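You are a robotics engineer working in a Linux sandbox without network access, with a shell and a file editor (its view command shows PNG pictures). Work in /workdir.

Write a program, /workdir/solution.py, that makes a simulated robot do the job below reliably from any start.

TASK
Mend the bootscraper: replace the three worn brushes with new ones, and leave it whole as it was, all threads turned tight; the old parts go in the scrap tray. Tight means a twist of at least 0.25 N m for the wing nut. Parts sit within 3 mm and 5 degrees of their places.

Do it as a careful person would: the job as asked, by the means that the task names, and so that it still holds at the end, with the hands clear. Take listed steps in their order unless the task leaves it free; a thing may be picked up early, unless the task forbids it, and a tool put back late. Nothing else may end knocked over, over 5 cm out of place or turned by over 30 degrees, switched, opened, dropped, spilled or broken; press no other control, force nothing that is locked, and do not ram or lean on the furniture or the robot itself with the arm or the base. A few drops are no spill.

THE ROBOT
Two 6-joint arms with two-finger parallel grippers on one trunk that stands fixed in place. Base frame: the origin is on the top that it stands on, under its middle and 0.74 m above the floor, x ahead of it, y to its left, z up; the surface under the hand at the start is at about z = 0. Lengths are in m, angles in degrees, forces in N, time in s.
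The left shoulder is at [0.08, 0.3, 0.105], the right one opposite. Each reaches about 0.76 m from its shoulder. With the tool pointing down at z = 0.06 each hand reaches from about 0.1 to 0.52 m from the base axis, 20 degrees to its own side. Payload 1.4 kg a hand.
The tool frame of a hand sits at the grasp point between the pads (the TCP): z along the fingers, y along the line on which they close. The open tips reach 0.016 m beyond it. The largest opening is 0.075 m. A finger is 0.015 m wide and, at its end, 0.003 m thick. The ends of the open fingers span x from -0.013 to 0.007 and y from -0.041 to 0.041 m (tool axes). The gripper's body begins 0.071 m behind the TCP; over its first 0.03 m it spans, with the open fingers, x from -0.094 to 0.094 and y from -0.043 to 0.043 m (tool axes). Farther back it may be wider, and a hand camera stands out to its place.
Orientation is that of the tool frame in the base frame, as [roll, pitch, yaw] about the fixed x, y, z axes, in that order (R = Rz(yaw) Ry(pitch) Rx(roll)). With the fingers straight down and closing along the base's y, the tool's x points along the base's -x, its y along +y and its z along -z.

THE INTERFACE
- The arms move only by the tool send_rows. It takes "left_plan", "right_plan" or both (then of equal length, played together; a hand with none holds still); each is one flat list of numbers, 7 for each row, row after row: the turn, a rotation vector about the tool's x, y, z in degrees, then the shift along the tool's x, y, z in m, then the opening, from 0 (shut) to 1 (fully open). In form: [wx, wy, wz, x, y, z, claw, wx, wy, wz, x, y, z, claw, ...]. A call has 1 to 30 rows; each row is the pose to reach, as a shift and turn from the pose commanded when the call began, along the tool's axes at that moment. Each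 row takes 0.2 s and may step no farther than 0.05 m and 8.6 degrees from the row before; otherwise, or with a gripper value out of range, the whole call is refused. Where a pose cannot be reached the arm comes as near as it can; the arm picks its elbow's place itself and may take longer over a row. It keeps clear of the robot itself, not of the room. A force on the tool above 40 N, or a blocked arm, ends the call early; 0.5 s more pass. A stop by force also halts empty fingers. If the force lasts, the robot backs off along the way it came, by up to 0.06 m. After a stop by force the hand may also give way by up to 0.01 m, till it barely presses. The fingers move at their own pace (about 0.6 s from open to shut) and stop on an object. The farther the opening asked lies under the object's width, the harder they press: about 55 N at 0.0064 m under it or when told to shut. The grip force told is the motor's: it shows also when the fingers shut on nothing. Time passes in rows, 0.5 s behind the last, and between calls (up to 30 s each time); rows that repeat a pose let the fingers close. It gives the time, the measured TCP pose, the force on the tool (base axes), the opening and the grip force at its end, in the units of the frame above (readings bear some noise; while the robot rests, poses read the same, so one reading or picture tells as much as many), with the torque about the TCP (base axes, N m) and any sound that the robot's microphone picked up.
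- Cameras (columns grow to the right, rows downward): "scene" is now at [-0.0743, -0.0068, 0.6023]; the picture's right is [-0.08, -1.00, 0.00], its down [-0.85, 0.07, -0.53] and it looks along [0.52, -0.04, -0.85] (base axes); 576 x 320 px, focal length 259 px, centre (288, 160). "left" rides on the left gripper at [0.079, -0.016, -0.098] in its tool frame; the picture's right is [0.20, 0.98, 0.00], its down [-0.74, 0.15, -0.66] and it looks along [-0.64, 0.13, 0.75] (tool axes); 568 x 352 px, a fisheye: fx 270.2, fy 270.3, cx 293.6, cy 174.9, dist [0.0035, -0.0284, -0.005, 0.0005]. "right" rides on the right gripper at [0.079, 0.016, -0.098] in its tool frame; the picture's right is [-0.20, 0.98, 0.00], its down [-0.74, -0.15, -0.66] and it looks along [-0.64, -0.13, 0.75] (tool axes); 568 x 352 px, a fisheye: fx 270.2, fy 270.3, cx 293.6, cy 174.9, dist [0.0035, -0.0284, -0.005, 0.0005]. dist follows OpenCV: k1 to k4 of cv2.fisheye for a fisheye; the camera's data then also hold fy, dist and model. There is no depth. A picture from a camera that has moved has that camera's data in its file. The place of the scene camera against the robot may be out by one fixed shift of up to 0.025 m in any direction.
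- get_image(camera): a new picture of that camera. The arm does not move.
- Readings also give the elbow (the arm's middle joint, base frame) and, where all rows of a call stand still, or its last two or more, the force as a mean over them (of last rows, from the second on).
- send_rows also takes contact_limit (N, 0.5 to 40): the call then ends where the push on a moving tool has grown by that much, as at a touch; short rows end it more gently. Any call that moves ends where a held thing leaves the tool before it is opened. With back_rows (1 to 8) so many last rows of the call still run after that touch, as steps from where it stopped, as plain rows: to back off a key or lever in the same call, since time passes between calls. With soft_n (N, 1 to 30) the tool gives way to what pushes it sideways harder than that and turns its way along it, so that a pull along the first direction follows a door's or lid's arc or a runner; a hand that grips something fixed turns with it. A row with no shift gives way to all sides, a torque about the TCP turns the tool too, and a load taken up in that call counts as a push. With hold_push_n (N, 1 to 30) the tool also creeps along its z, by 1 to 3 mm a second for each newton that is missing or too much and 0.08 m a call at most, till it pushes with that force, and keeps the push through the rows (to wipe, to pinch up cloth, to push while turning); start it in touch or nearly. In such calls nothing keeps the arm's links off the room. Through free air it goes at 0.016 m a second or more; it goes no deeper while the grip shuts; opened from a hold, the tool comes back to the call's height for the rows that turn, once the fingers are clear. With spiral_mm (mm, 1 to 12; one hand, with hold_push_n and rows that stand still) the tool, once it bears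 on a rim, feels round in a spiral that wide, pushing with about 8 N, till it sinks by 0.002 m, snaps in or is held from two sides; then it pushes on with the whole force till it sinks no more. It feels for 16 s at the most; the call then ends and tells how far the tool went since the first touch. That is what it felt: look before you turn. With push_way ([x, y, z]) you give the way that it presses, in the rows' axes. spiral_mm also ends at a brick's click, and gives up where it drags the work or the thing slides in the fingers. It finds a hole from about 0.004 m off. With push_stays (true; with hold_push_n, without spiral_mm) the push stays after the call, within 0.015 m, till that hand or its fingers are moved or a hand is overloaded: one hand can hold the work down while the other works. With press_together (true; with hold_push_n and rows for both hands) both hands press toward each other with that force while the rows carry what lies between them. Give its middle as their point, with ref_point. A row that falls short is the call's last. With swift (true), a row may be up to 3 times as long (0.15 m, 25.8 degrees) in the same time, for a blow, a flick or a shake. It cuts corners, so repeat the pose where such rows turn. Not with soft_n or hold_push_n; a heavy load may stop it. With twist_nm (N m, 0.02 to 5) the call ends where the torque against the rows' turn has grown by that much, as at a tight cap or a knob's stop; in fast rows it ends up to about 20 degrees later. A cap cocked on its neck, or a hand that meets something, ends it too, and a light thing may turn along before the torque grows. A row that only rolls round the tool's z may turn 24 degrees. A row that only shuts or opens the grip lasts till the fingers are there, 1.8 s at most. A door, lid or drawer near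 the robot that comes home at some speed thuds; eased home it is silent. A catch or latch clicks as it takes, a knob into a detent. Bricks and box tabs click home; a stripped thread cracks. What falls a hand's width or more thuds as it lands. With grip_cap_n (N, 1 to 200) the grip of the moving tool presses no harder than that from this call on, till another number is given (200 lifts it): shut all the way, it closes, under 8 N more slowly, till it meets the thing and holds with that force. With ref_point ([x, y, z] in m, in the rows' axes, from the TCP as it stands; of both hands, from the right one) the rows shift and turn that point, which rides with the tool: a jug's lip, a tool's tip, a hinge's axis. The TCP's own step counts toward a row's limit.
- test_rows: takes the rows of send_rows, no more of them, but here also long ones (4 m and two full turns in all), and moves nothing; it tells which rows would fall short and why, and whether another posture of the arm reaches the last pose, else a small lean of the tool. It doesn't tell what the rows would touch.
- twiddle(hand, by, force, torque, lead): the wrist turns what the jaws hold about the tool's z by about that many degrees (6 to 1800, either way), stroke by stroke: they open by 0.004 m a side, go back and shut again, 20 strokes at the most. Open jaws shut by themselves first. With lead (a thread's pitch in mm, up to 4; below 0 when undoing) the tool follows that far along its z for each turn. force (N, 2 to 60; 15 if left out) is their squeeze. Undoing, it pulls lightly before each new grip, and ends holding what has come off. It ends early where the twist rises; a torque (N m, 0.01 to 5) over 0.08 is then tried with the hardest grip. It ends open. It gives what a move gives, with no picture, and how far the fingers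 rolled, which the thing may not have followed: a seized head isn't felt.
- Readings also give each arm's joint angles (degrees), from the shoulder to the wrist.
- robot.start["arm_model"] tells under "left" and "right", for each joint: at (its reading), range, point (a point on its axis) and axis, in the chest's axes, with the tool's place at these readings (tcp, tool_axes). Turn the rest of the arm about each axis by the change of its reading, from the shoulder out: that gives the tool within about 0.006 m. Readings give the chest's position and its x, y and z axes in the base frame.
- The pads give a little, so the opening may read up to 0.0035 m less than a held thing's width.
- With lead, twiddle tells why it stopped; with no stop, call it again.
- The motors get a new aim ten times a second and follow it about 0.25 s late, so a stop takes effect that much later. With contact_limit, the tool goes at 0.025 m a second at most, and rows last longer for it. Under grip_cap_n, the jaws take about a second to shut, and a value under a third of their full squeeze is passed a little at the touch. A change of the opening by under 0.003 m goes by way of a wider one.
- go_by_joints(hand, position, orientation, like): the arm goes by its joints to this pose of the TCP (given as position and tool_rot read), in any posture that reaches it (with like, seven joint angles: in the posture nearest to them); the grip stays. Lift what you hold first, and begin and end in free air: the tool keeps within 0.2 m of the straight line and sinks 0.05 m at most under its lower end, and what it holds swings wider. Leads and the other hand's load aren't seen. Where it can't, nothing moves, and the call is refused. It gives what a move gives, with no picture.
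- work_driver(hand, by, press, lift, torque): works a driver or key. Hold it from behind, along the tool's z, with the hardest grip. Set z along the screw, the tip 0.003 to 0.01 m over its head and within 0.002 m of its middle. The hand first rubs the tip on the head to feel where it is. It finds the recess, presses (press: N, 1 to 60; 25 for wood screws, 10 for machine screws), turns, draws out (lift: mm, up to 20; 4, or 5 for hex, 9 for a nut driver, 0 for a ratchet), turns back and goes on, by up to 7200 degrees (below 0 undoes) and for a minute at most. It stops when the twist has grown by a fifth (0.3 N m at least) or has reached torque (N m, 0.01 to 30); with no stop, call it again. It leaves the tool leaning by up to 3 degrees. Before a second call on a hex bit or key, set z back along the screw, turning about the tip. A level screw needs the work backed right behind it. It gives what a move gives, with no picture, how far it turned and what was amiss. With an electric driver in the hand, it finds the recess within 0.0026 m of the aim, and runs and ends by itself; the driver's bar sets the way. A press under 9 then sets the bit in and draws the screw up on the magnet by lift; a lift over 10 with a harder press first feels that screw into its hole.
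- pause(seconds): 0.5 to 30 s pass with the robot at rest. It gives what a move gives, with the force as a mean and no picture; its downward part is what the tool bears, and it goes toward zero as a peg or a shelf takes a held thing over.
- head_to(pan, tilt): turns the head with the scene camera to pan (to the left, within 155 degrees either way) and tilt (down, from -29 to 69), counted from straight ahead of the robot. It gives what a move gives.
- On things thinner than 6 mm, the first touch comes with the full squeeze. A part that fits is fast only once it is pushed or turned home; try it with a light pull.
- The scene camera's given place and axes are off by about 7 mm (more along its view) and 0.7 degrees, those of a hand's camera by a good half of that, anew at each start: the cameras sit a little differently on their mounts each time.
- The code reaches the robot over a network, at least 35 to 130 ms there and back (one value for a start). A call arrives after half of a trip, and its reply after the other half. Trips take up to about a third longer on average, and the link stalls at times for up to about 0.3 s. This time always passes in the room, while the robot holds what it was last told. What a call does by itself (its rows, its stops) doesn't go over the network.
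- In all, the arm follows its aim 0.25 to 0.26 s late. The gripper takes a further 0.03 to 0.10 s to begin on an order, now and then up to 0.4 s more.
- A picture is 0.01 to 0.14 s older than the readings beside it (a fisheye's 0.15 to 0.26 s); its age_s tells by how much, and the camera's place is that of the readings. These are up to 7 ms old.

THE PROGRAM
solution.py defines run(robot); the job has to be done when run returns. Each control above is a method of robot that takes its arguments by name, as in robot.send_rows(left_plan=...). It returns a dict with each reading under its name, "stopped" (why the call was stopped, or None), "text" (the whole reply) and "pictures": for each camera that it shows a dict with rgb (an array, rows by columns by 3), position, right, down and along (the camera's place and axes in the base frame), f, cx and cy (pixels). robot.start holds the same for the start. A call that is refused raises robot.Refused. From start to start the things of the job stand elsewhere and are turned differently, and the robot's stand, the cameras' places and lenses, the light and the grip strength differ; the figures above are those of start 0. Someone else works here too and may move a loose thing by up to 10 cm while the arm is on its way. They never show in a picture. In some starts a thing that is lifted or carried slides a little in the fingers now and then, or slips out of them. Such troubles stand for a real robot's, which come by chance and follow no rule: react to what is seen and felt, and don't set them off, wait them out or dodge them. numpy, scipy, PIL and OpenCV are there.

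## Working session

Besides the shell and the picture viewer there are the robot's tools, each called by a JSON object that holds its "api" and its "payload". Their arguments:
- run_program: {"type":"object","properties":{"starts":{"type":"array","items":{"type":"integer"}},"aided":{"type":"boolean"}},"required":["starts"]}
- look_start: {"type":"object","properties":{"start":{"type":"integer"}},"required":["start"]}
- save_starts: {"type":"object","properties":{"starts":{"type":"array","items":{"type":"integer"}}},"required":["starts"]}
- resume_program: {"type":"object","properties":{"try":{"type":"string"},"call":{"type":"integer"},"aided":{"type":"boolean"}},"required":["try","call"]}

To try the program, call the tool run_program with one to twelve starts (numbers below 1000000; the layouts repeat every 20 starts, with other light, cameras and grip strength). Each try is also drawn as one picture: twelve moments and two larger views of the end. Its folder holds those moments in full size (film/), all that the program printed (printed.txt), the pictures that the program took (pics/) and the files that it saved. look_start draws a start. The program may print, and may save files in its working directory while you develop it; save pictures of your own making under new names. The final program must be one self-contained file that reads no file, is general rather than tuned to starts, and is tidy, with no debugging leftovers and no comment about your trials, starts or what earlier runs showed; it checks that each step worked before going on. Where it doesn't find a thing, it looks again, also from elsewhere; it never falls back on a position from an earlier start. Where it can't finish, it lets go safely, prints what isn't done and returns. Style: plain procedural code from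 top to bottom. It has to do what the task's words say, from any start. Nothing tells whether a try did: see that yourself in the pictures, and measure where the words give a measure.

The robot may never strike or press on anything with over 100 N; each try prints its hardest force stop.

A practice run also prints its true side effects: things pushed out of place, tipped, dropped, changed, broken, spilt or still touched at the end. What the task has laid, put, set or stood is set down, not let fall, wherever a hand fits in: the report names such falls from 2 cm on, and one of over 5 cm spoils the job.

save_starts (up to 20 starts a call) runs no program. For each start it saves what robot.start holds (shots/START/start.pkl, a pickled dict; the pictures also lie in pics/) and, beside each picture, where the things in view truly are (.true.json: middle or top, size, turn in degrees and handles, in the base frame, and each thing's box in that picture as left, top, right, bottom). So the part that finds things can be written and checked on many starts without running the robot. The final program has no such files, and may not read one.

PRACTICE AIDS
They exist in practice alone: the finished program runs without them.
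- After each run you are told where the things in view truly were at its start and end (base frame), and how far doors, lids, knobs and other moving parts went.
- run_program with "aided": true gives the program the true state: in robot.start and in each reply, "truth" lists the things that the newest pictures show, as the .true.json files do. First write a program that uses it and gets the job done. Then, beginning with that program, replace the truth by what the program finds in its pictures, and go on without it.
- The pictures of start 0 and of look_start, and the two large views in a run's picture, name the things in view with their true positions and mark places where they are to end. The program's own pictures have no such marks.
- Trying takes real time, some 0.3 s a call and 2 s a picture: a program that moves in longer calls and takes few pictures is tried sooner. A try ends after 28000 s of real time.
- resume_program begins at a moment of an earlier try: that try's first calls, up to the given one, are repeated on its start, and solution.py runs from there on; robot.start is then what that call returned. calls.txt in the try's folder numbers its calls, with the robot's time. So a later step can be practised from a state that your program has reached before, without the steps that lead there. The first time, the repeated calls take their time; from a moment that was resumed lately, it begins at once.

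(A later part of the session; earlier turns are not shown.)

```bash
cd /workdir; ls; ls dev; wc -l dev/*.py; ls runs
```

```text
dev
pics
runs
shots
solution.py
start0
V.npy
a_geom.py
b_vision.py
build.sh
c_arm.py
c_parts.py
d_track.py
dims.py
e_move.py
f_find.py
fits.pkl
fits2.pkl
g_handle.py
h_job.py
kin.py
mock.py
mont.py
old
replay.py
sol.py
t_dbg.py
t_ends.py
t_hole.py
t_load.py
t_nut.py
t_nutcrop.py
t_survey.py
t_table.py
view.py
vis0.py
vis1.py
x1.py
x2.py
x3.py
x4.py
x5.py
x_none.py
z_debug.py
    83 dev/a_geom.py
   283 dev/b_vision.py
    67 dev/c_arm.py
    40 dev/c_parts.py
   202 dev/d_track.py
    23 dev/dims.py
   208 dev/e_move.py
   137 dev/f_find.py
   224 dev/g_handle.py
   128 dev/h_job.py
    42 dev/kin.py
    75 dev/mock.py
    16 dev/mont.py
    19 dev/replay.py
  1448 dev/sol.py
     9 dev/t_dbg.py
     4 dev/t_ends.py
    20 dev/t_hole.py
    14 dev/t_load.py
    22 dev/t_nut.py
    14 dev/t_nutcrop.py
    17 dev/t_survey.py
     9 dev/t_table.py
    21 dev/view.py
    46 dev/vis0.py
   139 dev/vis1.py
    25 dev/x1.py
    33 dev/x2.py
    49 dev/x3.py
    37 dev/x4.py
     1 dev/x5.py
     1 dev/x_none.py
    75 dev/z_debug.py
  3531 total
002_start2
003_start2
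003_start4
003_start5
004_start5
005_start0
005_start5
006_start0
006_start2
006_start5
007_start0
007_start17
007_start2
007_start3
007_start5
008_start0
008_start13
008_start15
008_start17
008_start2
008_start3
008_start4
008_start5
```

```bash
cd /workdir/dev; cat build.sh; cat a_geom.py b_vision.py c_parts.py
```

```text
#!/bin/bash
cd /workdir/dev; cat a_geom.py b_vision.py c_parts.py c_arm.py d_track.py e_move.py f_find.py g_handle.py h_job.py "$@" z_debug.py > ../solution.py; cp ../solution.py sol.py; python3 -c "import sol"
import cv2
import numpy as np
from scipy.spatial.transform import Rotation
from scipy.special import expit

inv = np.linalg.inv
norm = np.linalg.norm
rad = np.radians


class Trouble(Exception):
    """A step went wrong and may be tried again."""


class Missing(Exception):
    """The job cannot go on."""


# ---------------------------------------------------------------- geometry

def rot(vector):
    return cv2.Rodrigues(np.asarray(vector, float))[0]


def rotvec(R):
    return Rotation.from_matrix(R).as_rotvec()


def pose(R=np.eye(3), p=(0, 0, 0)):
    T = np.eye(4)
    T[:3, :3], T[:3, 3] = R, p
    return T


def shift(x=0.0, y=0.0, z=0.0):
    return pose(p=(x, y, z))


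def turn(x=0.0, y=0.0, z=0.0):
    return pose(rot(rad([x, y, z])))


def pose_from(position, angles):
    return shift(*position) @ turn(z=angles[2]) @ turn(y=angles[1]) @ turn(x=angles[0])


def apply(T, points):
    return np.asarray(points, float) @ T[:3, :3].T + T[:3, 3]


def nudge(six):
    return pose(rot(six[3:]), six[:3])


def unnudge(T):
    return np.r_[T[:3, 3], rotvec(T[:3, :3])]


def cross_matrix(v):
    return np.array([[0, -v[2], v[1]], [v[2], 0, -v[0]], [-v[1], v[0], 0]])


def wrap(degrees, period=360):
    return (degrees + period / 2) % period - period / 2


def heading(T):
    return np.degrees(np.arctan2(T[1, 0], T[0, 0]))


def down(x=0.0, y=0.0, z=0.0, yaw=0.0, lean=0.0):
    """Tool pose with the fingers down; they lean towards yaw, away from the camera."""
    return shift(x, y, z) @ turn(z=yaw) @ turn(y=180 - lean)


def blend(A, B, t):
    return pose(A[:3, :3] @ rot(t * rotvec(A[:3, :3].T @ B[:3, :3])), A[:3, 3] + t * (B[:3, 3] - A[:3, 3]))


def apart(A, B):
    """Distance in m and angle in degrees between two poses."""
    return norm(A[:3, 3] - B[:3, 3]), np.degrees(norm(rotvec(A[:3, :3].T @ B[:3, :3])))


# ---------------------------------------------------------------- pictures

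TABLE, GREY, WOOD, BLUE, GREEN, RED, DARK, WORN, VAGUE, UNKNOWN = range(10)


def pixels(pic, X):
    """Points in the camera's frame to pixels."""
    r = np.hypot(X[:, 0], X[:, 1]) + 1e-12
    if "dist" in pic:
        th = np.arctan2(r, X[:, 2])
        s = th * np.polyval([*pic["dist"][::-1], 1], th * th) / r
    else:
        s = 1 / np.maximum(X[:, 2], 1e-3)
    return np.c_[pic["cx"] + pic["f"] * s * X[:, 0], pic["cy"] + pic.get("fy", pic["f"]) * s * X[:, 1]]


def rays(pic, uv):
    """Pixels to unit directions in the camera's frame."""
    x = (uv[:, 0] - pic["cx"]) / pic["f"]
    y = (uv[:, 1] - pic["cy"]) / pic.get("fy", pic["f"])
    r = np.hypot(x, y) + 1e-12
    th = np.arctan(r)
    if "dist" in pic:
        for _ in range(7):
            th = r / np.polyval([*pic["dist"][::-1], 1], th * th)
    return np.c_[np.sin(th) * x / r, np.sin(th) * y / r, np.cos(th)]


def classify(pic):
    """Add soft colour maps to a picture, balanced so that the table is grey."""
    img = cv2.GaussianBlur(pic["rgb"].astype(np.float32), (0, 0), 0.7)
    logs = np.log(img + 6)
    a, b, light = logs[..., 0] - logs[..., 1], logs[..., 2] - logs[..., 1], img.mean(2)
    bright = light > np.percentile(light, 65)
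    grey = bright & (np.abs(a + 0.1) < 0.2) & (np.abs(b + 0.04) < 0.12)
    grey = grey if grey.sum() > 500 else bright
    counts, a_bins, b_bins = np.histogram2d(a[grey], b[grey], bins=(70, 60), range=((-0.35, 0.35), (-0.3, 0.3)))
    i, j = np.unravel_index(cv2.GaussianBlur(counts, (0, 0), 2).argmax(), counts.shape)
    a, b, light = a - a_bins[i] - 0.005, b - b_bins[j] - 0.005, light / np.median(light[grey])
    tan, off_tan = 0.45 * a - 0.89 * b, 0.89 * a + 0.45 * b
    maps = {WOOD: expit((tan - 0.17) / 0.035) * expit((0.3 - off_tan) / 0.05) * expit((off_tan + 0.22) / 0.05),
            BLUE: expit((b - 0.27) / 0.05) * expit(-(a + 0.03) / 0.05),
            GREEN: expit((-a - 0.4) / 0.07) * expit((-b - 0.1) / 0.07),
            RED: expit((a - 0.5) / 0.07) * expit((b + 0.25) / 0.05)}
    plain = np.prod([1 - m for m in maps.values()], 0)
    maps[DARK] = plain * expit((0.58 - light) / 0.06)
    maps[TABLE] = plain - maps[DARK]
    maps[GREY] = expit((0.085 - np.hypot(a, b)) / 0.01)
    maps[WORN] = expit((tan - 0.1) / 0.025) * (1 - maps[RED]) * (1 - maps[GREEN])
    pic.update(img=img, hidden=np.zeros(light.shape, bool), maps={k: m.astype(np.float32) for k, m in maps.items()})
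    return pic


def sample(image, uv):
    uv = uv.astype(np.float32)
    return cv2.remap(image, uv[..., 0], uv[..., 1], cv2.INTER_LINEAR, borderMode=cv2.BORDER_REPLICATE)


def sample_maps(pic, colours, uv, blur=0):
    values = np.zeros(uv.shape[:2], np.float32)
    for colour in np.unique(colours):
        image = cv2.GaussianBlur(pic["maps"][colour], (0, 0), blur) if blur else pic["maps"][colour]
        values[colours == colour] = sample(image, uv[colours == colour])
    return values


def in_view(pic, X):
    """Which points (camera frame) lie in the picture and not behind the fingers."""
    uv = pixels(pic, X)
    height, width = pic["hidden"].shape
    ok = (uv[:, 0] > 4) & (uv[:, 0] < width - 5) & (uv[:, 1] > 4) & (uv[:, 1] < height - 5) & (X[:, 2] > 0.005)
    ok[ok] = ~pic["hidden"][uv[ok, 1].astype(int), uv[ok, 0].astype(int)]
    return ok


# ---------------------------------------------------------------- fitting shapes to pictures

def box(x, y, z, colour, sharp=True):
    return np.array([min(x), min(y), min(z)]), np.array([max(x), max(y), max(z)]), colour, sharp


def moved(T, boxes):
    """Upright boxes around these, once shifted and turned."""
    return [box(*apply(T, cloud([b], 9)).T, b[2], b[3]) for b in boxes]


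def cloud(boxes, spacing=0.014):
    """Points all through these boxes."""
    grids = [np.meshgrid(*(np.linspace(a, b, int((b - a) / spacing) + 2) for a, b in zip(*box[:2]))) for box in boxes]
    return np.concatenate([np.stack(grid, -1).reshape(-1, 3) for grid in grids])


def cast(scene, directions):
    """Distance and colour of the first box that each ray from the camera meets."""
    depth, colour = np.full(len(directions), 9.0), np.full(len(directions), TABLE)
    for T, boxes in scene:
        back = inv(T)
        d = back[:3, :3] @ directions.T
        d[np.abs(d) < 1e-9] = 1e-9
        for low, high, kind, _ in boxes:
            a, b = (low - back[:3, 3])[:, None] / d, (high - back[:3, 3])[:, None] / d
            near, far = np.minimum(a, b).max(0), np.maximum(a, b).min(0)
            hit = (near < far) & (near > 0) & (near < depth)
            depth[hit], colour[hit] = near[hit], kind
    return depth, colour


def edge_normals(pic, T, points, directions):
    along = pixels(pic, apply(T, points + 1e-4 * directions)) - pixels(pic, apply(T, points))
    return along[:, ::-1] * [1, -1] / (norm(along, axis=1)[:, None] + 1e-12)


def outline(pic, T, boxes, others):
    """Visible points on box edges where the colour changes: points, outward normals, inner colour."""
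    points, directions, colours = [], [], []
    for low, high, colour, sharp in boxes:
        for axis in range(3) if sharp else ():
            steps = np.arange(low[axis] + 0.002, high[axis] - 0.0015, 0.003)
            for first in low, high:
                for second in low, high:
                    edge = np.empty((len(steps), 3))
                    edge[:, axis], edge[:, axis - 1], edge[:, axis - 2] = steps, first[axis - 1], second[axis - 2]
                    points.append(edge)
                    directions.append(np.tile(np.eye(3)[axis], (len(steps), 1)))
                    colours.append(np.full(len(steps), colour))
    points, directions, colours = map(np.concatenate, (points, directions, colours))
    X = apply(T, points)
    scene, distance = [(T, boxes), *others], norm(X, axis=1)
    ok = in_view(pic, X) & (cast(scene, X / distance[:, None])[0] > distance - 0.0005)
    points, colours, uv = points[ok], colours[ok], pixels(pic, X[ok])
    normals = edge_normals(pic, T, points, directions[ok])
    a, far_a, b, far_b = (cast(scene, rays(pic, uv + k * normals))[1] for k in (-0.4, -3, 0.4, 3))
    flip = b == colours
    normals[flip] *= -1
    ok = (a != b) & (a == far_a) & (b == far_b) & ((a == colours) | flip) & (np.where(flip, a, b) != UNKNOWN)
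    return points[ok], normals[ok], colours[ok]


def find_edges(pic, uv, normals, colours, reach):
    """Where each colour really ends along its normal, and whether such an end was found."""
    steps, rows = np.arange(-reach - 6, reach + 7), np.arange(len(uv))
    line = uv[:, None] + steps[None, :, None] * normals[:, None]
    share = sample_maps(pic, colours, line)
    fall = sum(share[:, 6 - k:-6 - k] - share[:, 6 + k:-6 + k] for k in (1, 2, 3)) / 3
    best = (fall * (1 - 0.3 * (steps[6:-6] / reach) ** 2)).argmax(1)
    profile = sample(pic["img"], line)[rows[:, None], best[:, None] + np.arange(13)]
    profile = np.einsum("ntk,nk->nt", profile, profile[:, 2:4].mean(1) - profile[:, 9:11].mean(1))
    slope = profile[:, :-2] - profile[:, 2:]
    peak = 3 + slope[:, 3:8].argmax(1)
    before, at, after = slope[rows, peak - 1], slope[rows, peak], slope[rows, peak + 1]
    fine = np.clip(0.5 * (before - after) / np.minimum(before - 2 * at + after, -1e-3), -1, 1)
    found = uv + (best - reach + peak - 5 + fine)[:, None] * normals
    return found, (fall[rows, best] > 0.4) & (sample(pic["hidden"].astype(np.uint8), found[None])[0] == 0)


def slide_outline(pic, uv, normals, colours, reach):
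    """Shift and turn an outline in the picture to where it matches best."""
    steps = np.arange(-reach, reach + 1, 3.0)
    shifts = np.array([(a, b) for a in steps for b in steps])
    middle, few, best = uv.mean(0), slice(None, None, len(uv) // 200 + 1), (-9, uv)
    for angle in rad(np.arange(-6, 7, 2)):
        turned = (uv - middle) @ rot([0, 0, angle])[:2, :2] + middle
        inner, outer = (sample_maps(pic, colours[few], (turned + k * normals)[few, None] + shifts, 2) for k in (-4, 4))
        score = (inner - outer).mean(0) * (1 - 0.15 * (shifts ** 2).sum(1) / reach ** 2)
        if score.max() > best[0]:
            best = score.max(), turned + shifts[score.argmax()]
    return best[1]


def align(pic, T, points, normals, found, prior, prior_info, scale):
    """Robust least squares: bring model points onto the found edges. Returns the pose and its information."""
    for _ in range(5):
        uv = pixels(pic, apply(T, points))
        miss = ((found - uv) * normals).sum(1)
        J = np.stack([((pixels(pic, apply(T @ nudge(1e-5 * e), points)) - uv) * normals).sum(1) / 1e-5
                      for e in np.eye(6)], 1)
        weight = 1 / ((1 + (miss / scale) ** 2) * max(scale, 1.8)) ** 2
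        info = J.T @ (J * weight[:, None]) + prior_info
        T = T @ nudge(np.linalg.solve(info, J.T @ (weight * miss) + prior_info @ unnudge(inv(T) @ prior)))
    return T, info


def fit(pic, prior, covariance, shape):
    """Fit a pose in the camera's frame; shape(T) gives its outline. Returns pose, covariance, share matched."""
    T, prior_info = prior, inv(covariance)
    points, normals, colours = shape(T)
    if len(points) < 20:
        return prior, covariance, 0.0
    uv = pixels(pic, apply(T, points))
    spread = sum((pixels(pic, apply(T @ nudge(e), points)) - uv) ** 2 for e in np.linalg.cholesky(covariance).T)
    spread = np.sqrt(np.median(spread.sum(1)))
    if spread > 4:
        found = slide_outline(pic, uv, normals, colours, min(3 * int(spread), 45))
        T, _ = align(pic, T, np.r_[points, points], np.repeat(np.eye(2), len(points), 0), np.r_[found, found],
                     prior, prior_info, 20)
    for reach, scale in (10, 6), (7, 3), (4, 1.5), (3, 1), (3, 1):
        points, normals, colours = shape(T)
        if len(points) < 20:
            return prior, covariance, 0.0
        found, ok = find_edges(pic, pixels(pic, apply(T, points)), normals, colours, reach)
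        T, info = align(pic, T, points[ok], normals[ok], found[ok], prior, prior_info, scale)
    miss = ((found - pixels(pic, apply(T, points))) * normals).sum(1)
    good = ok & (np.abs(miss) < 1.5)
    note_fit(pic, T, points, good)  #D
    return T, inv(info), good.mean()


# ---------------------------------------------------------------- searching pictures from above

def overhead(pic, image, xs, ys, z, unseen=0.0):
    """A picture's map laid onto the level plane at height z."""
    x, y = np.meshgrid(xs, ys)
    X = apply(inv(pic["camera"]), np.c_[x.ravel(), y.ravel(), np.full(x.size, z)])
    values = sample(image, pixels(pic, X).reshape(*x.shape, 2))
    return np.where(in_view(pic, X).reshape(x.shape), values, np.float32(unseen))


def ticks(reach, cell):
    return cell * np.arange(-int(reach / cell), int(reach / cell) + 1)


def sweep(image, kernel):
    return cv2.filter2D(image, -1, kernel.astype(np.float32), borderType=cv2.BORDER_CONSTANT)


def spot(pics, marks, period, centre, radius, z, least):
    """Where things with these coloured boxes stand at height z: (score, pose), best first."""
    cell, band = 0.003 + radius / 400, 0.012
    size = max(norm(np.maximum(-low, high)[:2]) for low, high, _, _ in marks) + band
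    xs, ys = centre[0] + ticks(radius + size, cell), centre[1] + ticks(radius + size, cell)
    maps = []
    for low, high, colour, _ in marks:
        colour = np.max([np.minimum(*(overhead(pic, pic["maps"][colour], xs, ys, z + end[2]) for end in (low, high)))
                         for pic in pics], 0)
        bare = np.min([overhead(pic, pic["maps"][TABLE], xs, ys, z + high[2], 9) for pic in pics], 0)
        maps.append((colour, colour - 0.5 * bare * (bare < 2)))
    x, y = np.meshgrid(ticks(size, cell), ticks(size, cell))
    best, yaws = np.zeros((len(ys), len(xs))), np.zeros((len(ys), len(xs)))
    for yaw in range(-period // 2, period // 2, 4):
        local, score, total = apply(turn(z=-yaw), np.stack([x, y, 0 * x], -1))[..., :2], 0, 0
        for (low, high, _, _), (around, inside) in zip(marks, maps):
            outside = np.maximum(low[:2] - local, local - high[:2]).max(-1)
            kernel = np.clip(-outside / cell, -1, 1) * (np.abs(outside) < band)
            score = score + sweep(inside, kernel.clip(0, 1)) + sweep(around, kernel.clip(-1, 0))
            total += kernel.clip(0, 1).sum()
        yaws[score / total > best] = yaw
        best = np.maximum(best, score / total)
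    x, y = np.meshgrid(xs, ys)
    best[np.hypot(x - centre[0], y - centre[1]) > radius] = 0
    found = []
    while best.max() > least:
        i = np.unravel_index(best.argmax(), best.shape)
        found.append((best[i], shift(x[i], y[i], z) @ turn(z=yaws[i])))
        local = apply(inv(found[-1][1]), np.stack([x, y, 0 * x], -1))
        best[(np.abs(local[..., 0]) < size + 0.03) & (np.abs(local[..., 1]) < 0.035)] = 0
    return found


HUB_TOP = 0.012


def spot_nut(pic, centre, radius, z, least):
    """Where upright wing nuts stand, best first: a dark bore in a bright ring, and two wing tips that mirror the sky."""
    cell = 0.0005
    xs, ys = centre[0] + ticks(radius + 0.02, cell), centre[1] + ticks(radius + 0.02, cell)
    logs = np.log(pic["img"] + 6)
    light = overhead(pic, logs[..., 2], xs, ys, z + HUB_TOP)
    x, y = np.meshgrid(ticks(0.008, cell), ticks(0.008, cell))
    r, angle = np.hypot(x, y), np.degrees(np.arctan2(y, x))
    areas = [r < 0.004] + [(np.abs(r - 0.006) < 0.001) & (np.abs(wrap(angle - a)) < 30) for a in range(0, 360, 45)]
    bore, *ring = (sweep(light, area / area.sum()) for area in areas)
    score = ((np.min(ring, 0) + np.mean(ring, 0)) / 2 - bore) * (sweep(1.0 * (light == 0), r < 0.008) < 0.5)
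    x, y = np.meshgrid(xs, ys)
    score[np.hypot(x - centre[0], y - centre[1]) > radius] = 0
    tint, found = cv2.GaussianBlur(logs[..., 2] - logs[..., 1], (0, 0), 2), []
    while score.max() > least and len(found) < 4:
        i = np.unravel_index(score.argmax(), score.shape)
        poses = [shift(x[i], y[i], z) @ turn(z=yaw) for yaw in range(-90, 90, 4)]
        tips = [apply(inv(pic["camera"]) @ T, [(0.0155, 0, 0.021), (-0.0155, 0, 0.021)]) for T in poses]
        found.append((score[i], poses[sample(tint, np.array([pixels(pic, X) for X in tips])).sum(1).argmax()]))
        score[np.hypot(x - x[i], y - y[i]) < 0.02] = 0
    return found


# ---------------------------------------------------------------- the parts
# Each part has x along its length, and its origin under its middle or its hole.
# boxes: its shape; marks: what to search for; period: the turn after which it looks the same;
# entry: how far it sinks into its seat; the rest tells how it is held.

STUD_Y, STUD_TOP, SIDE_TOP, PITCH, THREAD = 0.1015, 0.099, 0.086, 0.00125, 0.008
SOLE_GRIP = dict(period=180, entry=0.014, width=0.04, opening=0.05, weight=1.0, middle=0.0, height=0.0085,
                 leans=(10, 20, 0, 30), offsets=(0, 0.02, -0.02, 0.035, -0.035), hover=0.05)
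BASE = dict(period=180, least=0.2, marks=[box((-0.105, 0.105), (-0.135, 0.135), (0.007, 0.007), BLUE)],
            boxes=[box((-0.105, 0.105), (-0.135, 0.135), (0.002, 0.007), BLUE)]
            + [part for T in (turn(), turn(z=180)) for part in moved(T, [
                box((-0.095, 0.095), (0.096, 0.126), (0.008, 0.028), UNKNOWN, False),
                box((-0.088, 0.088), (0.065, 0.096), (0.008, 0.02), UNKNOWN, False),
                box((-0.004, 0.004), (STUD_Y - 0.004, STUD_Y + 0.004), (0.008, STUD_TOP), UNKNOWN, False)])])
TRAY = dict(period=90, marks=[box((-0.112, 0.112), (-0.112, 0.112), (0.002, 0.033), RED)],
            boxes=[box((-0.112, 0.112), (-0.112, 0.112), (0, 0.004), RED)]
            + [part for yaw in (0, 90, 180, 270)
               for part in moved(turn(z=yaw), [box((-0.112, 0.112), (0.108, 0.112), (0, 0.035), RED)])])
NEW_BRUSH = dict(SOLE_GRIP, marks=[box((-0.075, 0.075), (-0.018, 0.018), (0.018, 0.036), GREEN)],
                 boxes=[box((-0.092, 0.092), (-0.02, 0.02), (0, 0.014), WOOD),
                        box((-0.075, 0.075), (-0.018, 0.018), (0.014, 0.038), VAGUE, False)])
WORN_BRUSH = dict(SOLE_GRIP, marks=[box((-0.085, 0.085), (-0.02, 0.02), (0.01, 0.03), WORN)],
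                  boxes=[box((-0.092, 0.092), (-0.02, 0.02), (0, 0.014), WORN),
                         box((-0.078, 0.078), (-0.02, 0.02), (0.014, 0.038), UNKNOWN, False)])
SIDE_BRUSH = dict(period=360, entry=STUD_TOP - 0.022, width=0.056, opening=0.075, weight=2.5, middle=-0.016,
                  height=0.035, leans=(15, 20, 25, 30), offsets=(0, -0.02), hover=0.05,
                  marks=[box((-0.088, 0.088), (-0.024, 0.012), (0.064, 0.064), WOOD),
                         box((-0.08, 0.08), (-0.044, -0.024), (0.06, 0.06), DARK)],
                  boxes=[box((-0.088, 0.088), (-0.024, 0.012), (0, 0.064), WOOD),
                         box((-0.08, 0.08), (-0.044, -0.024), (0.024, 0.062), VAGUE, False)])
NUT = dict(period=180, entry=STUD_TOP - SIDE_TOP - THREAD, width=0.0165, opening=0.075, weight=0.2, middle=0.0,
           height=0.009, leans=(10, 15, 20), offsets=(0,), hover=0.03, marks=[],
           boxes=[box((-0.02, 0.02), (-0.012, 0.012), (0, 0.022), UNKNOWN, False)])

SOLE_SEATS = [shift(x, 0, 0.008) @ turn(z=90) for x in (-0.062, 0, 0.062)]
SIDE_SEATS = {"left": shift(0, STUD_Y, 0.022), "right": shift(0, -STUD_Y, 0.022) @ turn(z=180)}
NUT_SEATS = {"left": shift(0, STUD_Y, SIDE_TOP) @ turn(z=90), "right": shift(0, -STUD_Y, SIDE_TOP) @ turn(z=90)}
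TRAY_SEATS = [shift(x, 0, 0.004) @ turn(z=90) for x in (0.065, 0, -0.065)]
```

```bash
cd /workdir/dev; cat c_arm.py d_track.py e_move.py
```

```text
# ---------------------------------------------------------------- the arms

SIDE = {"left": 1, "right": -1}
JOINTS = [0, 1, 3, 4, 5, 6]
OPEN = 0.075


def forward(arm, q):
    """Tool pose and Jacobian at joint angles q."""
    T, lines = arm["chest"], []
    for axis, point, angle in zip(arm["axes"], arm["points"], rad(q - arm["at"])):
        lines.append((T[:3, :3] @ axis, apply(T, point)))
        R = rot(axis * angle)
        T = T @ pose(R, point - R @ point)
    T = T @ arm["tool"]
    return T, np.array([[*(cross_matrix(a) @ (T[:3, 3] - p)), *a] for a, p in lines]).T


def inverse(arm, T, q=None):
    """Joint angles for a tool pose (near q, if given), and the degrees left to the nearest joint limit."""
    if q is None:
        out = bearing(arm, T)
        q = np.array([out * arm["axes"][0][2], 25, 76, 79, 90, wrap(heading(T @ turn(y=180)) - out) * arm["axes"][5][2]])
    for _ in range(30):
        now, J = forward(arm, q)
        miss = np.r_[T[:3, 3] - now[:3, 3], rotvec(T[:3, :3] @ now[:3, :3].T)]
        if np.abs(miss).max() < 2e-5:
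            return q, min((q - arm["range"][:, 0]).min(), (arm["range"][:, 1] - q).min())
        step = np.linalg.solve(J.T @ J + 1e-5 * np.eye(6), J.T @ miss)
        q = q + np.degrees(step * min(1, 0.4 / np.abs(step).max()))
    return q, -99.0


def bearing(arm, T):
    """The direction from the shoulder to T, in degrees."""
    x, y = T[:2, 3] - arm["points"][0][:2]
    return np.degrees(np.arctan2(y, x))


def reach(arm, T):
    """The level distance from the shoulder to T."""
    return norm(T[:2, 3] - arm["points"][0][:2])


def new_arm(start, name):
    model = start["arm_model"][name]
    arm = {key: np.array(model[source], float)[JOINTS]
           for key, source in (("axes", "axis"), ("points", "point"), ("at", "at"), ("range", "range"))}
    arm["axes"] /= norm(arm["axes"], axis=1)[:, None]
    u, _, vt = np.linalg.svd(np.array(model["tool_axes"]).T)
    arm.update(name=name, side=SIDE[name], tool=pose(u @ vt, model["tcp"]), chest=shift(*start["chest position"]))
    take_readings(arm, start)
    arm.update(aim=arm["q"], sent=arm["read"], opening=arm["gap"])
    return arm


def take_readings(arm, reply):
    name = arm["name"]
    arm["told"] = [[float(v) for v in reply[name + key]] for key in ("_position", "_tool_rot", "_joint angles")]
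    arm["read"] = pose_from(*arm["told"][:2])
    arm["q"] = inverse(arm, arm["read"], np.array(arm["told"][2])[JOINTS])[0]
    arm["gap"] = reply[name + "_finger_gap"]
    arm["squeeze"] = reply[name + "_gripper_force"]
    arm["force"] = np.array(reply[name + "_ft_force"])
    arm["moment"] = np.array(reply[name + "_moment"])



# ---------------------------------------------------------------- what is where
# One Kalman filter holds the errors of both arms and of the scene camera, and the places (x, y, yaw) of the things.
# For each arm: joint offsets, play in the joints, a fixed shift, and the camera's place on its mount.

OFFSETS, PLAY, SHIFT, CAMERA, SCENE = slice(0, 6), slice(6, 12), slice(12, 15), slice(15, 21), np.arange(42, 48)
PLAY_SD = np.array([0.12, 0.08, 0.08, 0.12, 0.25, 0.15])
ARM_SD = np.r_[0.6, 0.5, 0.7, 3, 2.5, 3, PLAY_SD, 0.011, 0.005, 0.004, [0.0035] * 3, [0.004] * 3]
SCENE_SD = np.r_[[0.016] * 3, [0.008] * 3]
SIGHT_SD = np.r_[[0.00015] * 3, [0.0012] * 3]
MOUNT = {"left": pose(rot([-0.5998, -0.4878, 1.3035]), [0.0786, -0.0162, -0.0973]),
         "right": pose(rot([-0.5153, -0.6327, 1.6894]), [0.0786, 0.0162, -0.0973])}

# A finger in mm, measured from its pad: two hulls around it, and the edges that the camera sees against the table.
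FINGER_HULLS = [[(-8, 0, 16), (8, 0, 16), (8, 3, 16), (-8, 3, 16), (8, 8, -12), (8, 0, -12), (-28, 0, -12)],
                [(8, 8, -12), (8, 0, -12), (-28, 0, -12), (8, 26, -55), (12, 26, -72), (9, 0, -72), (-52, 0, -47),
                 (-40, 28, -63)]]
FINGER_EDGES = [([(-4.0, 0, 15.9), (-14.1, 0, 5.5), (-40.7, 0, -31.6)], [(7, 1.5, 18.8), (7, 7.1, -11.9), (7, 21.8, -47.3)]),
                ([(-4.1, 0, 17.1), (-15.4, 0, 7.1), (-36.6, 0, -34.1)], [(7, 1.0, 21.1), (7, 7.1, -12.4), (7, 23.0, -50.3)])]

S = {}


def begin(robot):
    S.update(robot=robot, things={}, x=np.zeros(48), P=np.diag(np.r_[ARM_SD, ARM_SD, SCENE_SD] ** 2))
    S["arms"] = {name: new_arm(robot.start, name) for name in SIDE}
    for k, arm in enumerate(S["arms"].values()):
        arm.update(index=np.arange(21 * k, 21 * k + 21), load=None, home=False)


def mount(arm, x=None):
    return MOUNT[arm["name"]] @ nudge((S["x"] if x is None else x)[arm["index"]][CAMERA])


def tool(arm, x=None, q=None):
    """Where the tool really is."""
    errors = (S["x"] if x is None else x)[arm["index"]]
    return shift(*errors[SHIFT]) @ forward(arm, (arm["q"] if q is None else q) + errors[OFFSETS] + errors[PLAY])[0]


def eye(pic, x=None):
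    """Where the camera really was when it took this picture."""
    x = S["x"] if x is None else x
    if pic["arm"]:
        return tool(pic["arm"], x, pic["q"]) @ mount(pic["arm"], x)
    return shift(*x[SCENE[:3]]) @ pic["given"] @ pose(rot(x[SCENE[3:]]))


def joints_for(arm, T, near=None):
    """The joint readings at which the tool is really at T, and the degrees left to the nearest limit."""
    errors = S["x"][arm["index"]]
    q, margin = inverse(arm, shift(*-errors[SHIFT]) @ T, near)
    q = q - errors[OFFSETS] - errors[PLAY]
    return q, min((q - arm["range"][:, 0]).min(), (arm["range"][:, 1] - q).min()) if margin > -99 else margin


def enter(name, kind, host=None, seat=None):
    """Enter a thing. Its host is the thing that it sits on, or the hand that holds it, or None; seat is its pose there."""
    S["things"][name] = dict(kind, name=name, index=len(S["x"]) + np.arange(3), host=host, seat=seat, z=0.0)
    S["x"], S["P"] = np.pad(S["x"], (0, 3)), np.pad(S["P"], (0, 3))


def put(name, T, sd, sd_yaw):
    """Note that a thing stands by itself at T, known to within sd (m) and sd_yaw (degrees)."""
    S["things"][name].update(host=None, z=T[2, 3])
    i = S["things"][name]["index"]
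    S["x"][i] = T[0, 3], T[1, 3], heading(T)
    S["P"][i, :] = S["P"][:, i] = 0
    doubt(name, sd, sd_yaw)


def doubt(name, sd, sd_yaw):
    i = S["things"][name]["index"]
    S["P"][i, i] += np.square([sd, sd, sd_yaw])


def place(name, x=None):
    thing = S["things"][name]
    if thing["host"] in SIDE:
        return tool(S["arms"][thing["host"]], x) @ thing["seat"]
    if thing["host"]:
        return place(thing["host"], x) @ thing["seat"]
    px, py, yaw = (S["x"] if x is None else x)[thing["index"]]
    return shift(px, py, thing["z"]) @ turn(z=yaw)


def hosted(host):
    return [name for name, thing in S["things"].items() if thing["host"] == host]


def assembly(name, key="boxes"):
    """The boxes or marks of a thing and of all that sits on it."""
    parts = [S["things"][part] for part in hosted(name)]
    return S["things"][name][key] + [(*b[:3], b[3] and part["period"] == 360)
                                     for part in parts for b in moved(part["seat"], part[key])]


def observe(model, index, match, least):
    """Match model(state), a pose in the camera's frame, to a picture; if it fits, update the filter."""
    prior, H = model(S["x"]), np.zeros((6, len(S["x"])))
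    for i in index:
        x = S["x"].copy()
        x[i] += 1e-4
        H[:, i] = unnudge(inv(prior) @ model(x)) / 1e-4
    covariance = H @ S["P"] @ H.T + np.diag(SIGHT_SD ** 2)
    T, after, share = match(prior, covariance)
    change, info = unnudge(inv(prior) @ T), inv(covariance)
    surprise = change @ info @ change
    log("   fit %.2f surprise %.1f" % (share, surprise), (1000 * change[:3]).round(1), np.degrees(change[3:]).round(1))  #D
    if share < least or surprise > 60:
        return False
    gain = S["P"] @ H.T @ info
    S["x"] = S["x"] + gain @ change
    S["P"] = S["P"] - gain @ (covariance - after) @ gain.T
    return True


def finger_points(hull, opening, side):
    corners = (np.array(hull) / 1000 + [0, opening / 2, 0]) * [1, side, 1]
    return np.concatenate([(t * corners[:, None] + (1 - t) * corners).reshape(-1, 3) for t in (0.25, 0.5)])


def scene_photo(pic=None):
    pic = classify(dict(pic or S["robot"].get_image(camera="scene")["pictures"]["scene"]))
    u, _, vt = np.linalg.svd(np.c_[pic["right"], pic["down"], pic["along"]])
    pic.update(arm=None, index=SCENE, given=pose(u @ vt, pic["position"]))
    pic["camera"] = eye(pic)
    note_photo(pic)  #D
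    return pic


def masked(arm, pic, opening):
    """A picture from this hand's camera, with the hand itself masked out."""
    hidden = np.zeros(pic["rgb"].shape[:2], np.uint8)
    for side in -1, 1:
        for hull in FINGER_HULLS:
            uv = pixels(pic, apply(inv(mount(arm)), finger_points(hull, opening, side)))
            cv2.fillConvexPoly(hidden, cv2.convexHull(np.round(uv).astype(np.int32)), 1)
    hidden[292:, 120:480] = 1
    v, u = np.indices(hidden.shape)
    hidden[np.hypot(u - pic["cx"], v - pic["cy"]) > 272] = 1
    return dict(pic, arm=arm, index=arm["index"], q=arm["q"], camera=tool(arm) @ mount(arm),
                hidden=cv2.dilate(hidden, cv2.getStructuringElement(cv2.MORPH_ELLIPSE, (11, 11))) > 0)


def photo(arm):
    pic = masked(arm, classify(dict(S["robot"].get_image(camera=arm["name"])["pictures"][arm["name"]])), arm["gap"])
    note_photo(pic)  #D
    return pic


def see_fingers(pic):
    """Find the camera's place on the hand from the outline of the open fingers."""
    arm, pic = pic["arm"], dict(pic, hidden=np.zeros_like(pic["hidden"]))
    points, directions = [], []
    for side, (pad_edge, back_edge) in zip((arm["side"], -arm["side"]), FINGER_EDGES):
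        for edge, counts, outward in (pad_edge, (4, 25), -side), (back_edge, (14, 18), side):
            corners = (np.array(edge) / 1000 + [0, arm["gap"] / 2, 0]) * [1, side, 1]
            for a, b, count in zip(corners, corners[1:], counts):
                points += [a + t * (b - a) for t in np.linspace(0, 1, count + 2)[1:-1]]
                directions += [outward * (b - a)] * count
    points, directions = np.array(points), np.array(directions)

    def shape(T):
        return points, edge_normals(pic, T, points, directions), np.full(len(points), DARK)

    return observe(lambda x: inv(mount(arm, x)), arm["index"][CAMERA], lambda *prior: fit(pic, *prior, shape), 0.7)


def shape_of(pic, name):
    """A function from a thing's pose in the camera's frame to its outline, with all else in the way."""
    back, arm = inv(eye(pic)), pic["arm"]
    others = [(back @ place(other), assembly(other)) for other in hosted(None) if other != name]
    if arm and arm["load"] and arm["load"] is not S["things"][name]:
        others.append((inv(mount(arm)) @ arm["load"]["seat"], arm["load"]["boxes"]))
    return lambda T: outline(pic, T, assembly(name), others)


def see(pic, name, least=0.6):
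    """Find a standing thing in the picture by its outline, near where it is expected."""
    log("  see", name)  #D
    return observe(lambda x: inv(eye(pic, x)) @ place(name, x), np.r_[pic["index"], S["things"][name]["index"]],
                   lambda *prior: fit(pic, *prior, shape_of(pic, name)), least)


def tie(pic, name, sd, sd_yaw):
    """Tie a thing that was just spotted in this picture to the camera that saw it."""
    info = np.diag(np.r_[sd, sd, 1, 1, 1, rad(sd_yaw)] ** -2.0)
    observe(lambda x: inv(eye(pic, x)) @ place(name, x), np.r_[pic["index"], S["things"][name]["index"]],
            lambda prior, covariance: (prior, inv(inv(covariance) + info), 1.0), 1)


def see_load(pic):
    """Measure where the held brush sits in the fingers."""
    arm = pic["arm"]
    prior, sd = inv(mount(arm)) @ arm["load"]["seat"], np.r_[0.005, 0.001, 0.004, 0.012, 0.08, 0.012]
    T, after, share = fit(pic, prior, np.diag(sd ** 2), shape_of(pic, arm["load"]["name"]))
    change = unnudge(inv(prior) @ T)  #D
    log("  load %.2f" % share, (1000 * change[:3]).round(1), np.degrees(change[3:]).round(1), "sd", (1000 * np.sqrt(np.diag(after))[:3]).round(1))  #D
    if share > 0.6:
        arm["load"]["seat"] = mount(arm) @ T


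# ---------------------------------------------------------------- moving

FRICTION = np.array([0.25, 0.49, 0.48, 0.39, 0.37, 0.3])     # degrees by which each joint trails its aim
STIFFNESS = rad([80, 80, 80, 10, 10, 10])                    # N m per degree
BODY = cloud([box((-0.094, 0.094), (-0.043, 0.043), (-0.11, -0.071), DARK)])
ROBOT = [box((-0.1, 0.05), (-0.05, 0.05), (0, 0.7), DARK), box((-1, -0.04), (-1, 1), (0, 0.005), DARK)] + [
    part for y in (-0.3, 0.3) for part in (box((0.02, 0.1), (y - 0.105, y + 0.105), (0, 0.02), DARK),
                                           box((0, 0.115), (y - 0.055, y + 0.055), (0, 0.16), DARK))]


def update(reply):
    """Take in a reply. The play of a joint that has moved is unknown again."""
    for arm in S["arms"].values():
        before = arm["q"]
        take_readings(arm, reply)
        kept = np.exp(-np.abs(arm["q"] - before) / 2)
        i = arm["index"][PLAY]
        S["x"][i] *= kept
        S["P"][i, :] *= kept[:, None]
        S["P"][:, i] *= kept
        S["P"][i, i] += (1 - kept ** 2) * PLAY_SD ** 2
    return reply


def holds(arm, thing):
    return -0.005 < arm["gap"] - thing["width"] < 0.003 and arm["squeeze"] > 5


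def plan_for(arm, aims):
    rows = [unnudge(inv(arm["sent"]) @ forward(arm, aim)[0]) for aim in aims]
    claw = np.clip(arm["opening"] / OPEN, 0, 1)
    return {arm["name"] + "_plan": [float(v) for row in rows for v in (*np.degrees(row[3:]), *row[:3], claw)]}


def settle(arm):
    """Make the pose where the arm is its commanded pose."""
    position, orientation, angles = arm["told"]
    try:
        update(S["robot"].go_by_joints(hand=arm["name"], position=position, orientation=orientation, like=angles))
        arm["aim"] = inverse(arm, pose_from(position, orientation), arm["q"])[0]
        arm["sent"] = forward(arm, arm["aim"])[0]
    except S["robot"].Refused as why:
        log("REFUSED", why)  #D
        pass


def send(arm, aims, opening=None, **options):
    """Send joint aims as rows. Returns why the arm was stopped, or None."""
    arm.update(opening=arm["opening"] if opening is None else opening, home=False)
    rows, last, scale = [], arm["aim"], 3 if options.get("swift") else 1
    for aim in aims:
        distance, degrees = apart(forward(arm, last)[0], forward(arm, aim)[0])
        rows += list(np.linspace(last, aim, int(max(distance / 0.047, degrees / 8.3) / scale) + 2)[1:])
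        last = aim
    for first in range(0, len(rows), 30):
        reply = update(S["robot"].send_rows(**plan_for(arm, rows[first:first + 30]), **options))
        arm["aim"] = rows[first:first + 30][-1]
        arm["sent"] = forward(arm, arm["aim"])[0]
        note_move(arm, reply, options)  #D
        stopped = reply["stopped"] or next((key for key in reply if "out of reach" in key), None)
        if stopped:
            arm["aim"], arm["sent"] = arm["q"], arm["read"]
        if stopped and not reply["stopped"]:
            settle(arm)
        if arm["load"] and not holds(arm, arm["load"]):
            thing, arm["load"] = arm["load"], None
            put(thing["name"], shift(*place(thing["name"])[:2, 3]) @ turn(z=heading(place(thing["name"]))), 0.03, 30)
            raise Trouble("the %s slipped out of the fingers" % thing["name"])
        if stopped:
            return stopped
    return None


def strain(arm, q, press=0.0):
    """How far the joints must be aimed past q to bear the load and to press down with this force."""
    T, J = forward(arm, q)
    lift = np.array([0, 0, arm["load"]["weight"] if arm["load"] else 0])
    lever = T[:3, :3] @ arm["load"]["seat"][:3, 3] if arm["load"] else np.zeros(3)
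    return J.T @ np.r_[lift - [0, 0, press], np.cross(lever, lift)] / STIFFNESS


def follow_joints(arm, path, opening=None, press=0.0, **options):
    """Follow joint readings, one a row, aiming ahead of friction and load."""
    q, aims = arm["q"], []
    lead = arm["aim"] - q - strain(arm, q)
    for goal in path:
        lead = np.clip(lead + 8 * (goal - q), -FRICTION, FRICTION)
        aims.append(np.clip(goal + lead + strain(arm, goal, press), *(arm["range"] + [0.2, -0.2]).T))
        q = goal
    return send(arm, aims, opening, **options)


def leaned(arm, T, margin=2.0, near=None):
    """The joint readings for T, with the tool leaned away from the shoulder as far as it takes to be reached."""
    out, angle = rad(bearing(arm, T)), 0.0
    while angle < 55:
        tilt = rot(rad(angle) * np.array([np.sin(out), -np.cos(out), 0]))
        q, left = joints_for(arm, pose(tilt @ T[:3, :3], T[:3, 3]), near)
        if left >= margin:
            return q
        angle += np.clip((margin - left) / 1.5, 0.1, 5)
    raise Trouble("the %s hand cannot reach %s" % (arm["name"], T[:3, 3].round(2)))


def follow(arm, poses, opening=None, **options):
    """Follow true tool poses, one a row."""
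    path = [arm["q"]]
    for T in poses:
        path.append(leaned(arm, T, 0.8, path[-1]))
    return follow_joints(arm, path[1:], opening, **options)


def go(arm, T, opening=None, step=0.02, **options):
    """Go straight to T."""
    start = tool(arm)
    distance, degrees = apart(start, T)
    count = int(max(distance / step, degrees / 6)) + 1
    return follow(arm, [blend(start, T, (k + 1) / count) for k in range(count)], opening, **options)


def grip(arm, opening):
    return send(arm, [arm["aim"]], opening)


def hand_points(opening):
    """Points all over the hand but for the very ends of the fingers."""
    fingers = np.concatenate([finger_points(hull, opening, side) for hull in FINGER_HULLS for side in (-1, 1)])
    return np.r_[BODY, np.unique(fingers[fingers[:, 2] < 0.01].round(4), axis=0)]


def bulk(arm, opening):
    """Points all over the hand and what it holds."""
    held = [apply(arm["load"]["seat"], cloud(arm["load"]["boxes"]))] if arm["load"] else []
    return np.concatenate([hand_points(opening), *held])


def clearance(poses, points, reserved=()):
    """For each pose, how near these points come to the things, the robot's own stand and the table's ends."""
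    points = np.array([apply(T, points) for T in poses], np.float32)
    room = np.full(len(poses), 0.1)
    beyond = [box((-1, 1), (end, 3 * end), (0, 1), DARK) for end in S["ends"].values()]
    for T, boxes in [(np.eye(4), ROBOT + beyond), *reserved] + [(place(name), assembly(name)) for name in hosted(None)]:
        x, y, z = np.moveaxis(apply(inv(T), points), -1, 0)
        for low, high, _, _ in boxes:
            gaps = [np.abs(v - (a + b) / 2) - (b - a) / 2 for v, a, b in zip((x, y, z), low, high)]
            room = np.minimum(room, np.maximum(np.maximum(gaps[0], gaps[1]), gaps[2]).min(1))
    return room


def joint_path(arm, stops):
    path = []
    for a, b in zip(stops, stops[1:]):
        distance, degrees = apart(forward(arm, a)[0], forward(arm, b)[0])
        path += list(np.linspace(a, b, int(max(distance / 0.038, degrees / 7.2) + 0.9) + 1)[1:])
    return path or stops[-1:]


def allowed(arm, poses):
    """Whether the robot's own check lets the arm pass through these poses."""
    make_way(arm)
    stops = [arm["aim"], *(leaned(arm, T) for T in poses)]
    path = [q for a, b in zip(stops, stops[1:]) for q in np.linspace(a, b, 7)[1:]]
    text = S["robot"].test_rows(**plan_for(arm, path))["text"]
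    log("  TEST", (1000 * poses[-1][:3, 3]).round(), text[:300])  #D
    return "every row is in reach" in text


def at_reach(arm, T, distance):
    return shift(*(distance / reach(arm, T) - 1) * (T[:2, 3] - arm["points"][0][:2])) @ T


def travel(arm, T, opening=None):
    """Go to T through free air: up, in towards the shoulder, round, out and down, no higher than it takes."""
    ends, goal = (tool(arm), T), leaned(arm, T)
    points = bulk(arm, max(opening or 0, arm["gap"]))
    swings = abs(wrap(bearing(arm, ends[0]) - bearing(arm, T))) > 12
    best = (-9, joint_path(arm, [arm["q"], goal]), 0, 0)
    for height in np.arange(min(ends[0][2, 3], T[2, 3]), 0.25, 0.02):
        up = [shift(z=max(height - end[2, 3], 0)) @ end for end in ends]
        near = [at_reach(arm, end, min(reach(arm, end), 0.33)) for end in up if swings]
        try:
            path = joint_path(arm, [arm["q"], *(leaned(arm, P) for P in [up[0], *near, up[1]]), goal])
        except Trouble:
            continue
        poses = [tool(arm, q=q) for q in [arm["q"], *path]]
        poses += [blend(A, B, 0.5) for A, B in zip(poses, poses[1:])]
        room = np.minimum(clearance(poses, points), [apply(P, points)[:, 2].min() for P in poses])
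        way = np.array([[apart(P, poses[k])[0] for k in (0, len(path))] for P in poses])
        spare = np.minimum(room - np.minimum(0.018, (room[[0, len(path)]] - 0.003 + 0.25 * way).min(1)), 0).sum()
        best = max(best, (spare - height / 20, path, height, room.min()), key=lambda choice: choice[0])
        if best[0] > -(height + 0.02) / 20:
            break
    log(" travel height %.2f room %.1f rows %d" % (best[2], 1000 * best[3], len(best[1])))  #D
    if follow_joints(arm, best[1], opening) or apart(tool(arm), T)[0] > 0.015:
        raise Trouble("the %s arm was held up on its way" % arm["name"])


def go_home(arm):
    if not arm["home"]:
        T = shift(0.2, arm["side"] * np.clip(abs(S["ends"][arm["name"]]) - 0.15, 0.3, 0.44), 0.15)
        travel(arm, T @ down(yaw=bearing(arm, T)))
        arm["home"] = True


def make_way(arm):
    go_home(S["arms"]["left" if arm["name"] == "right" else "right"])
```

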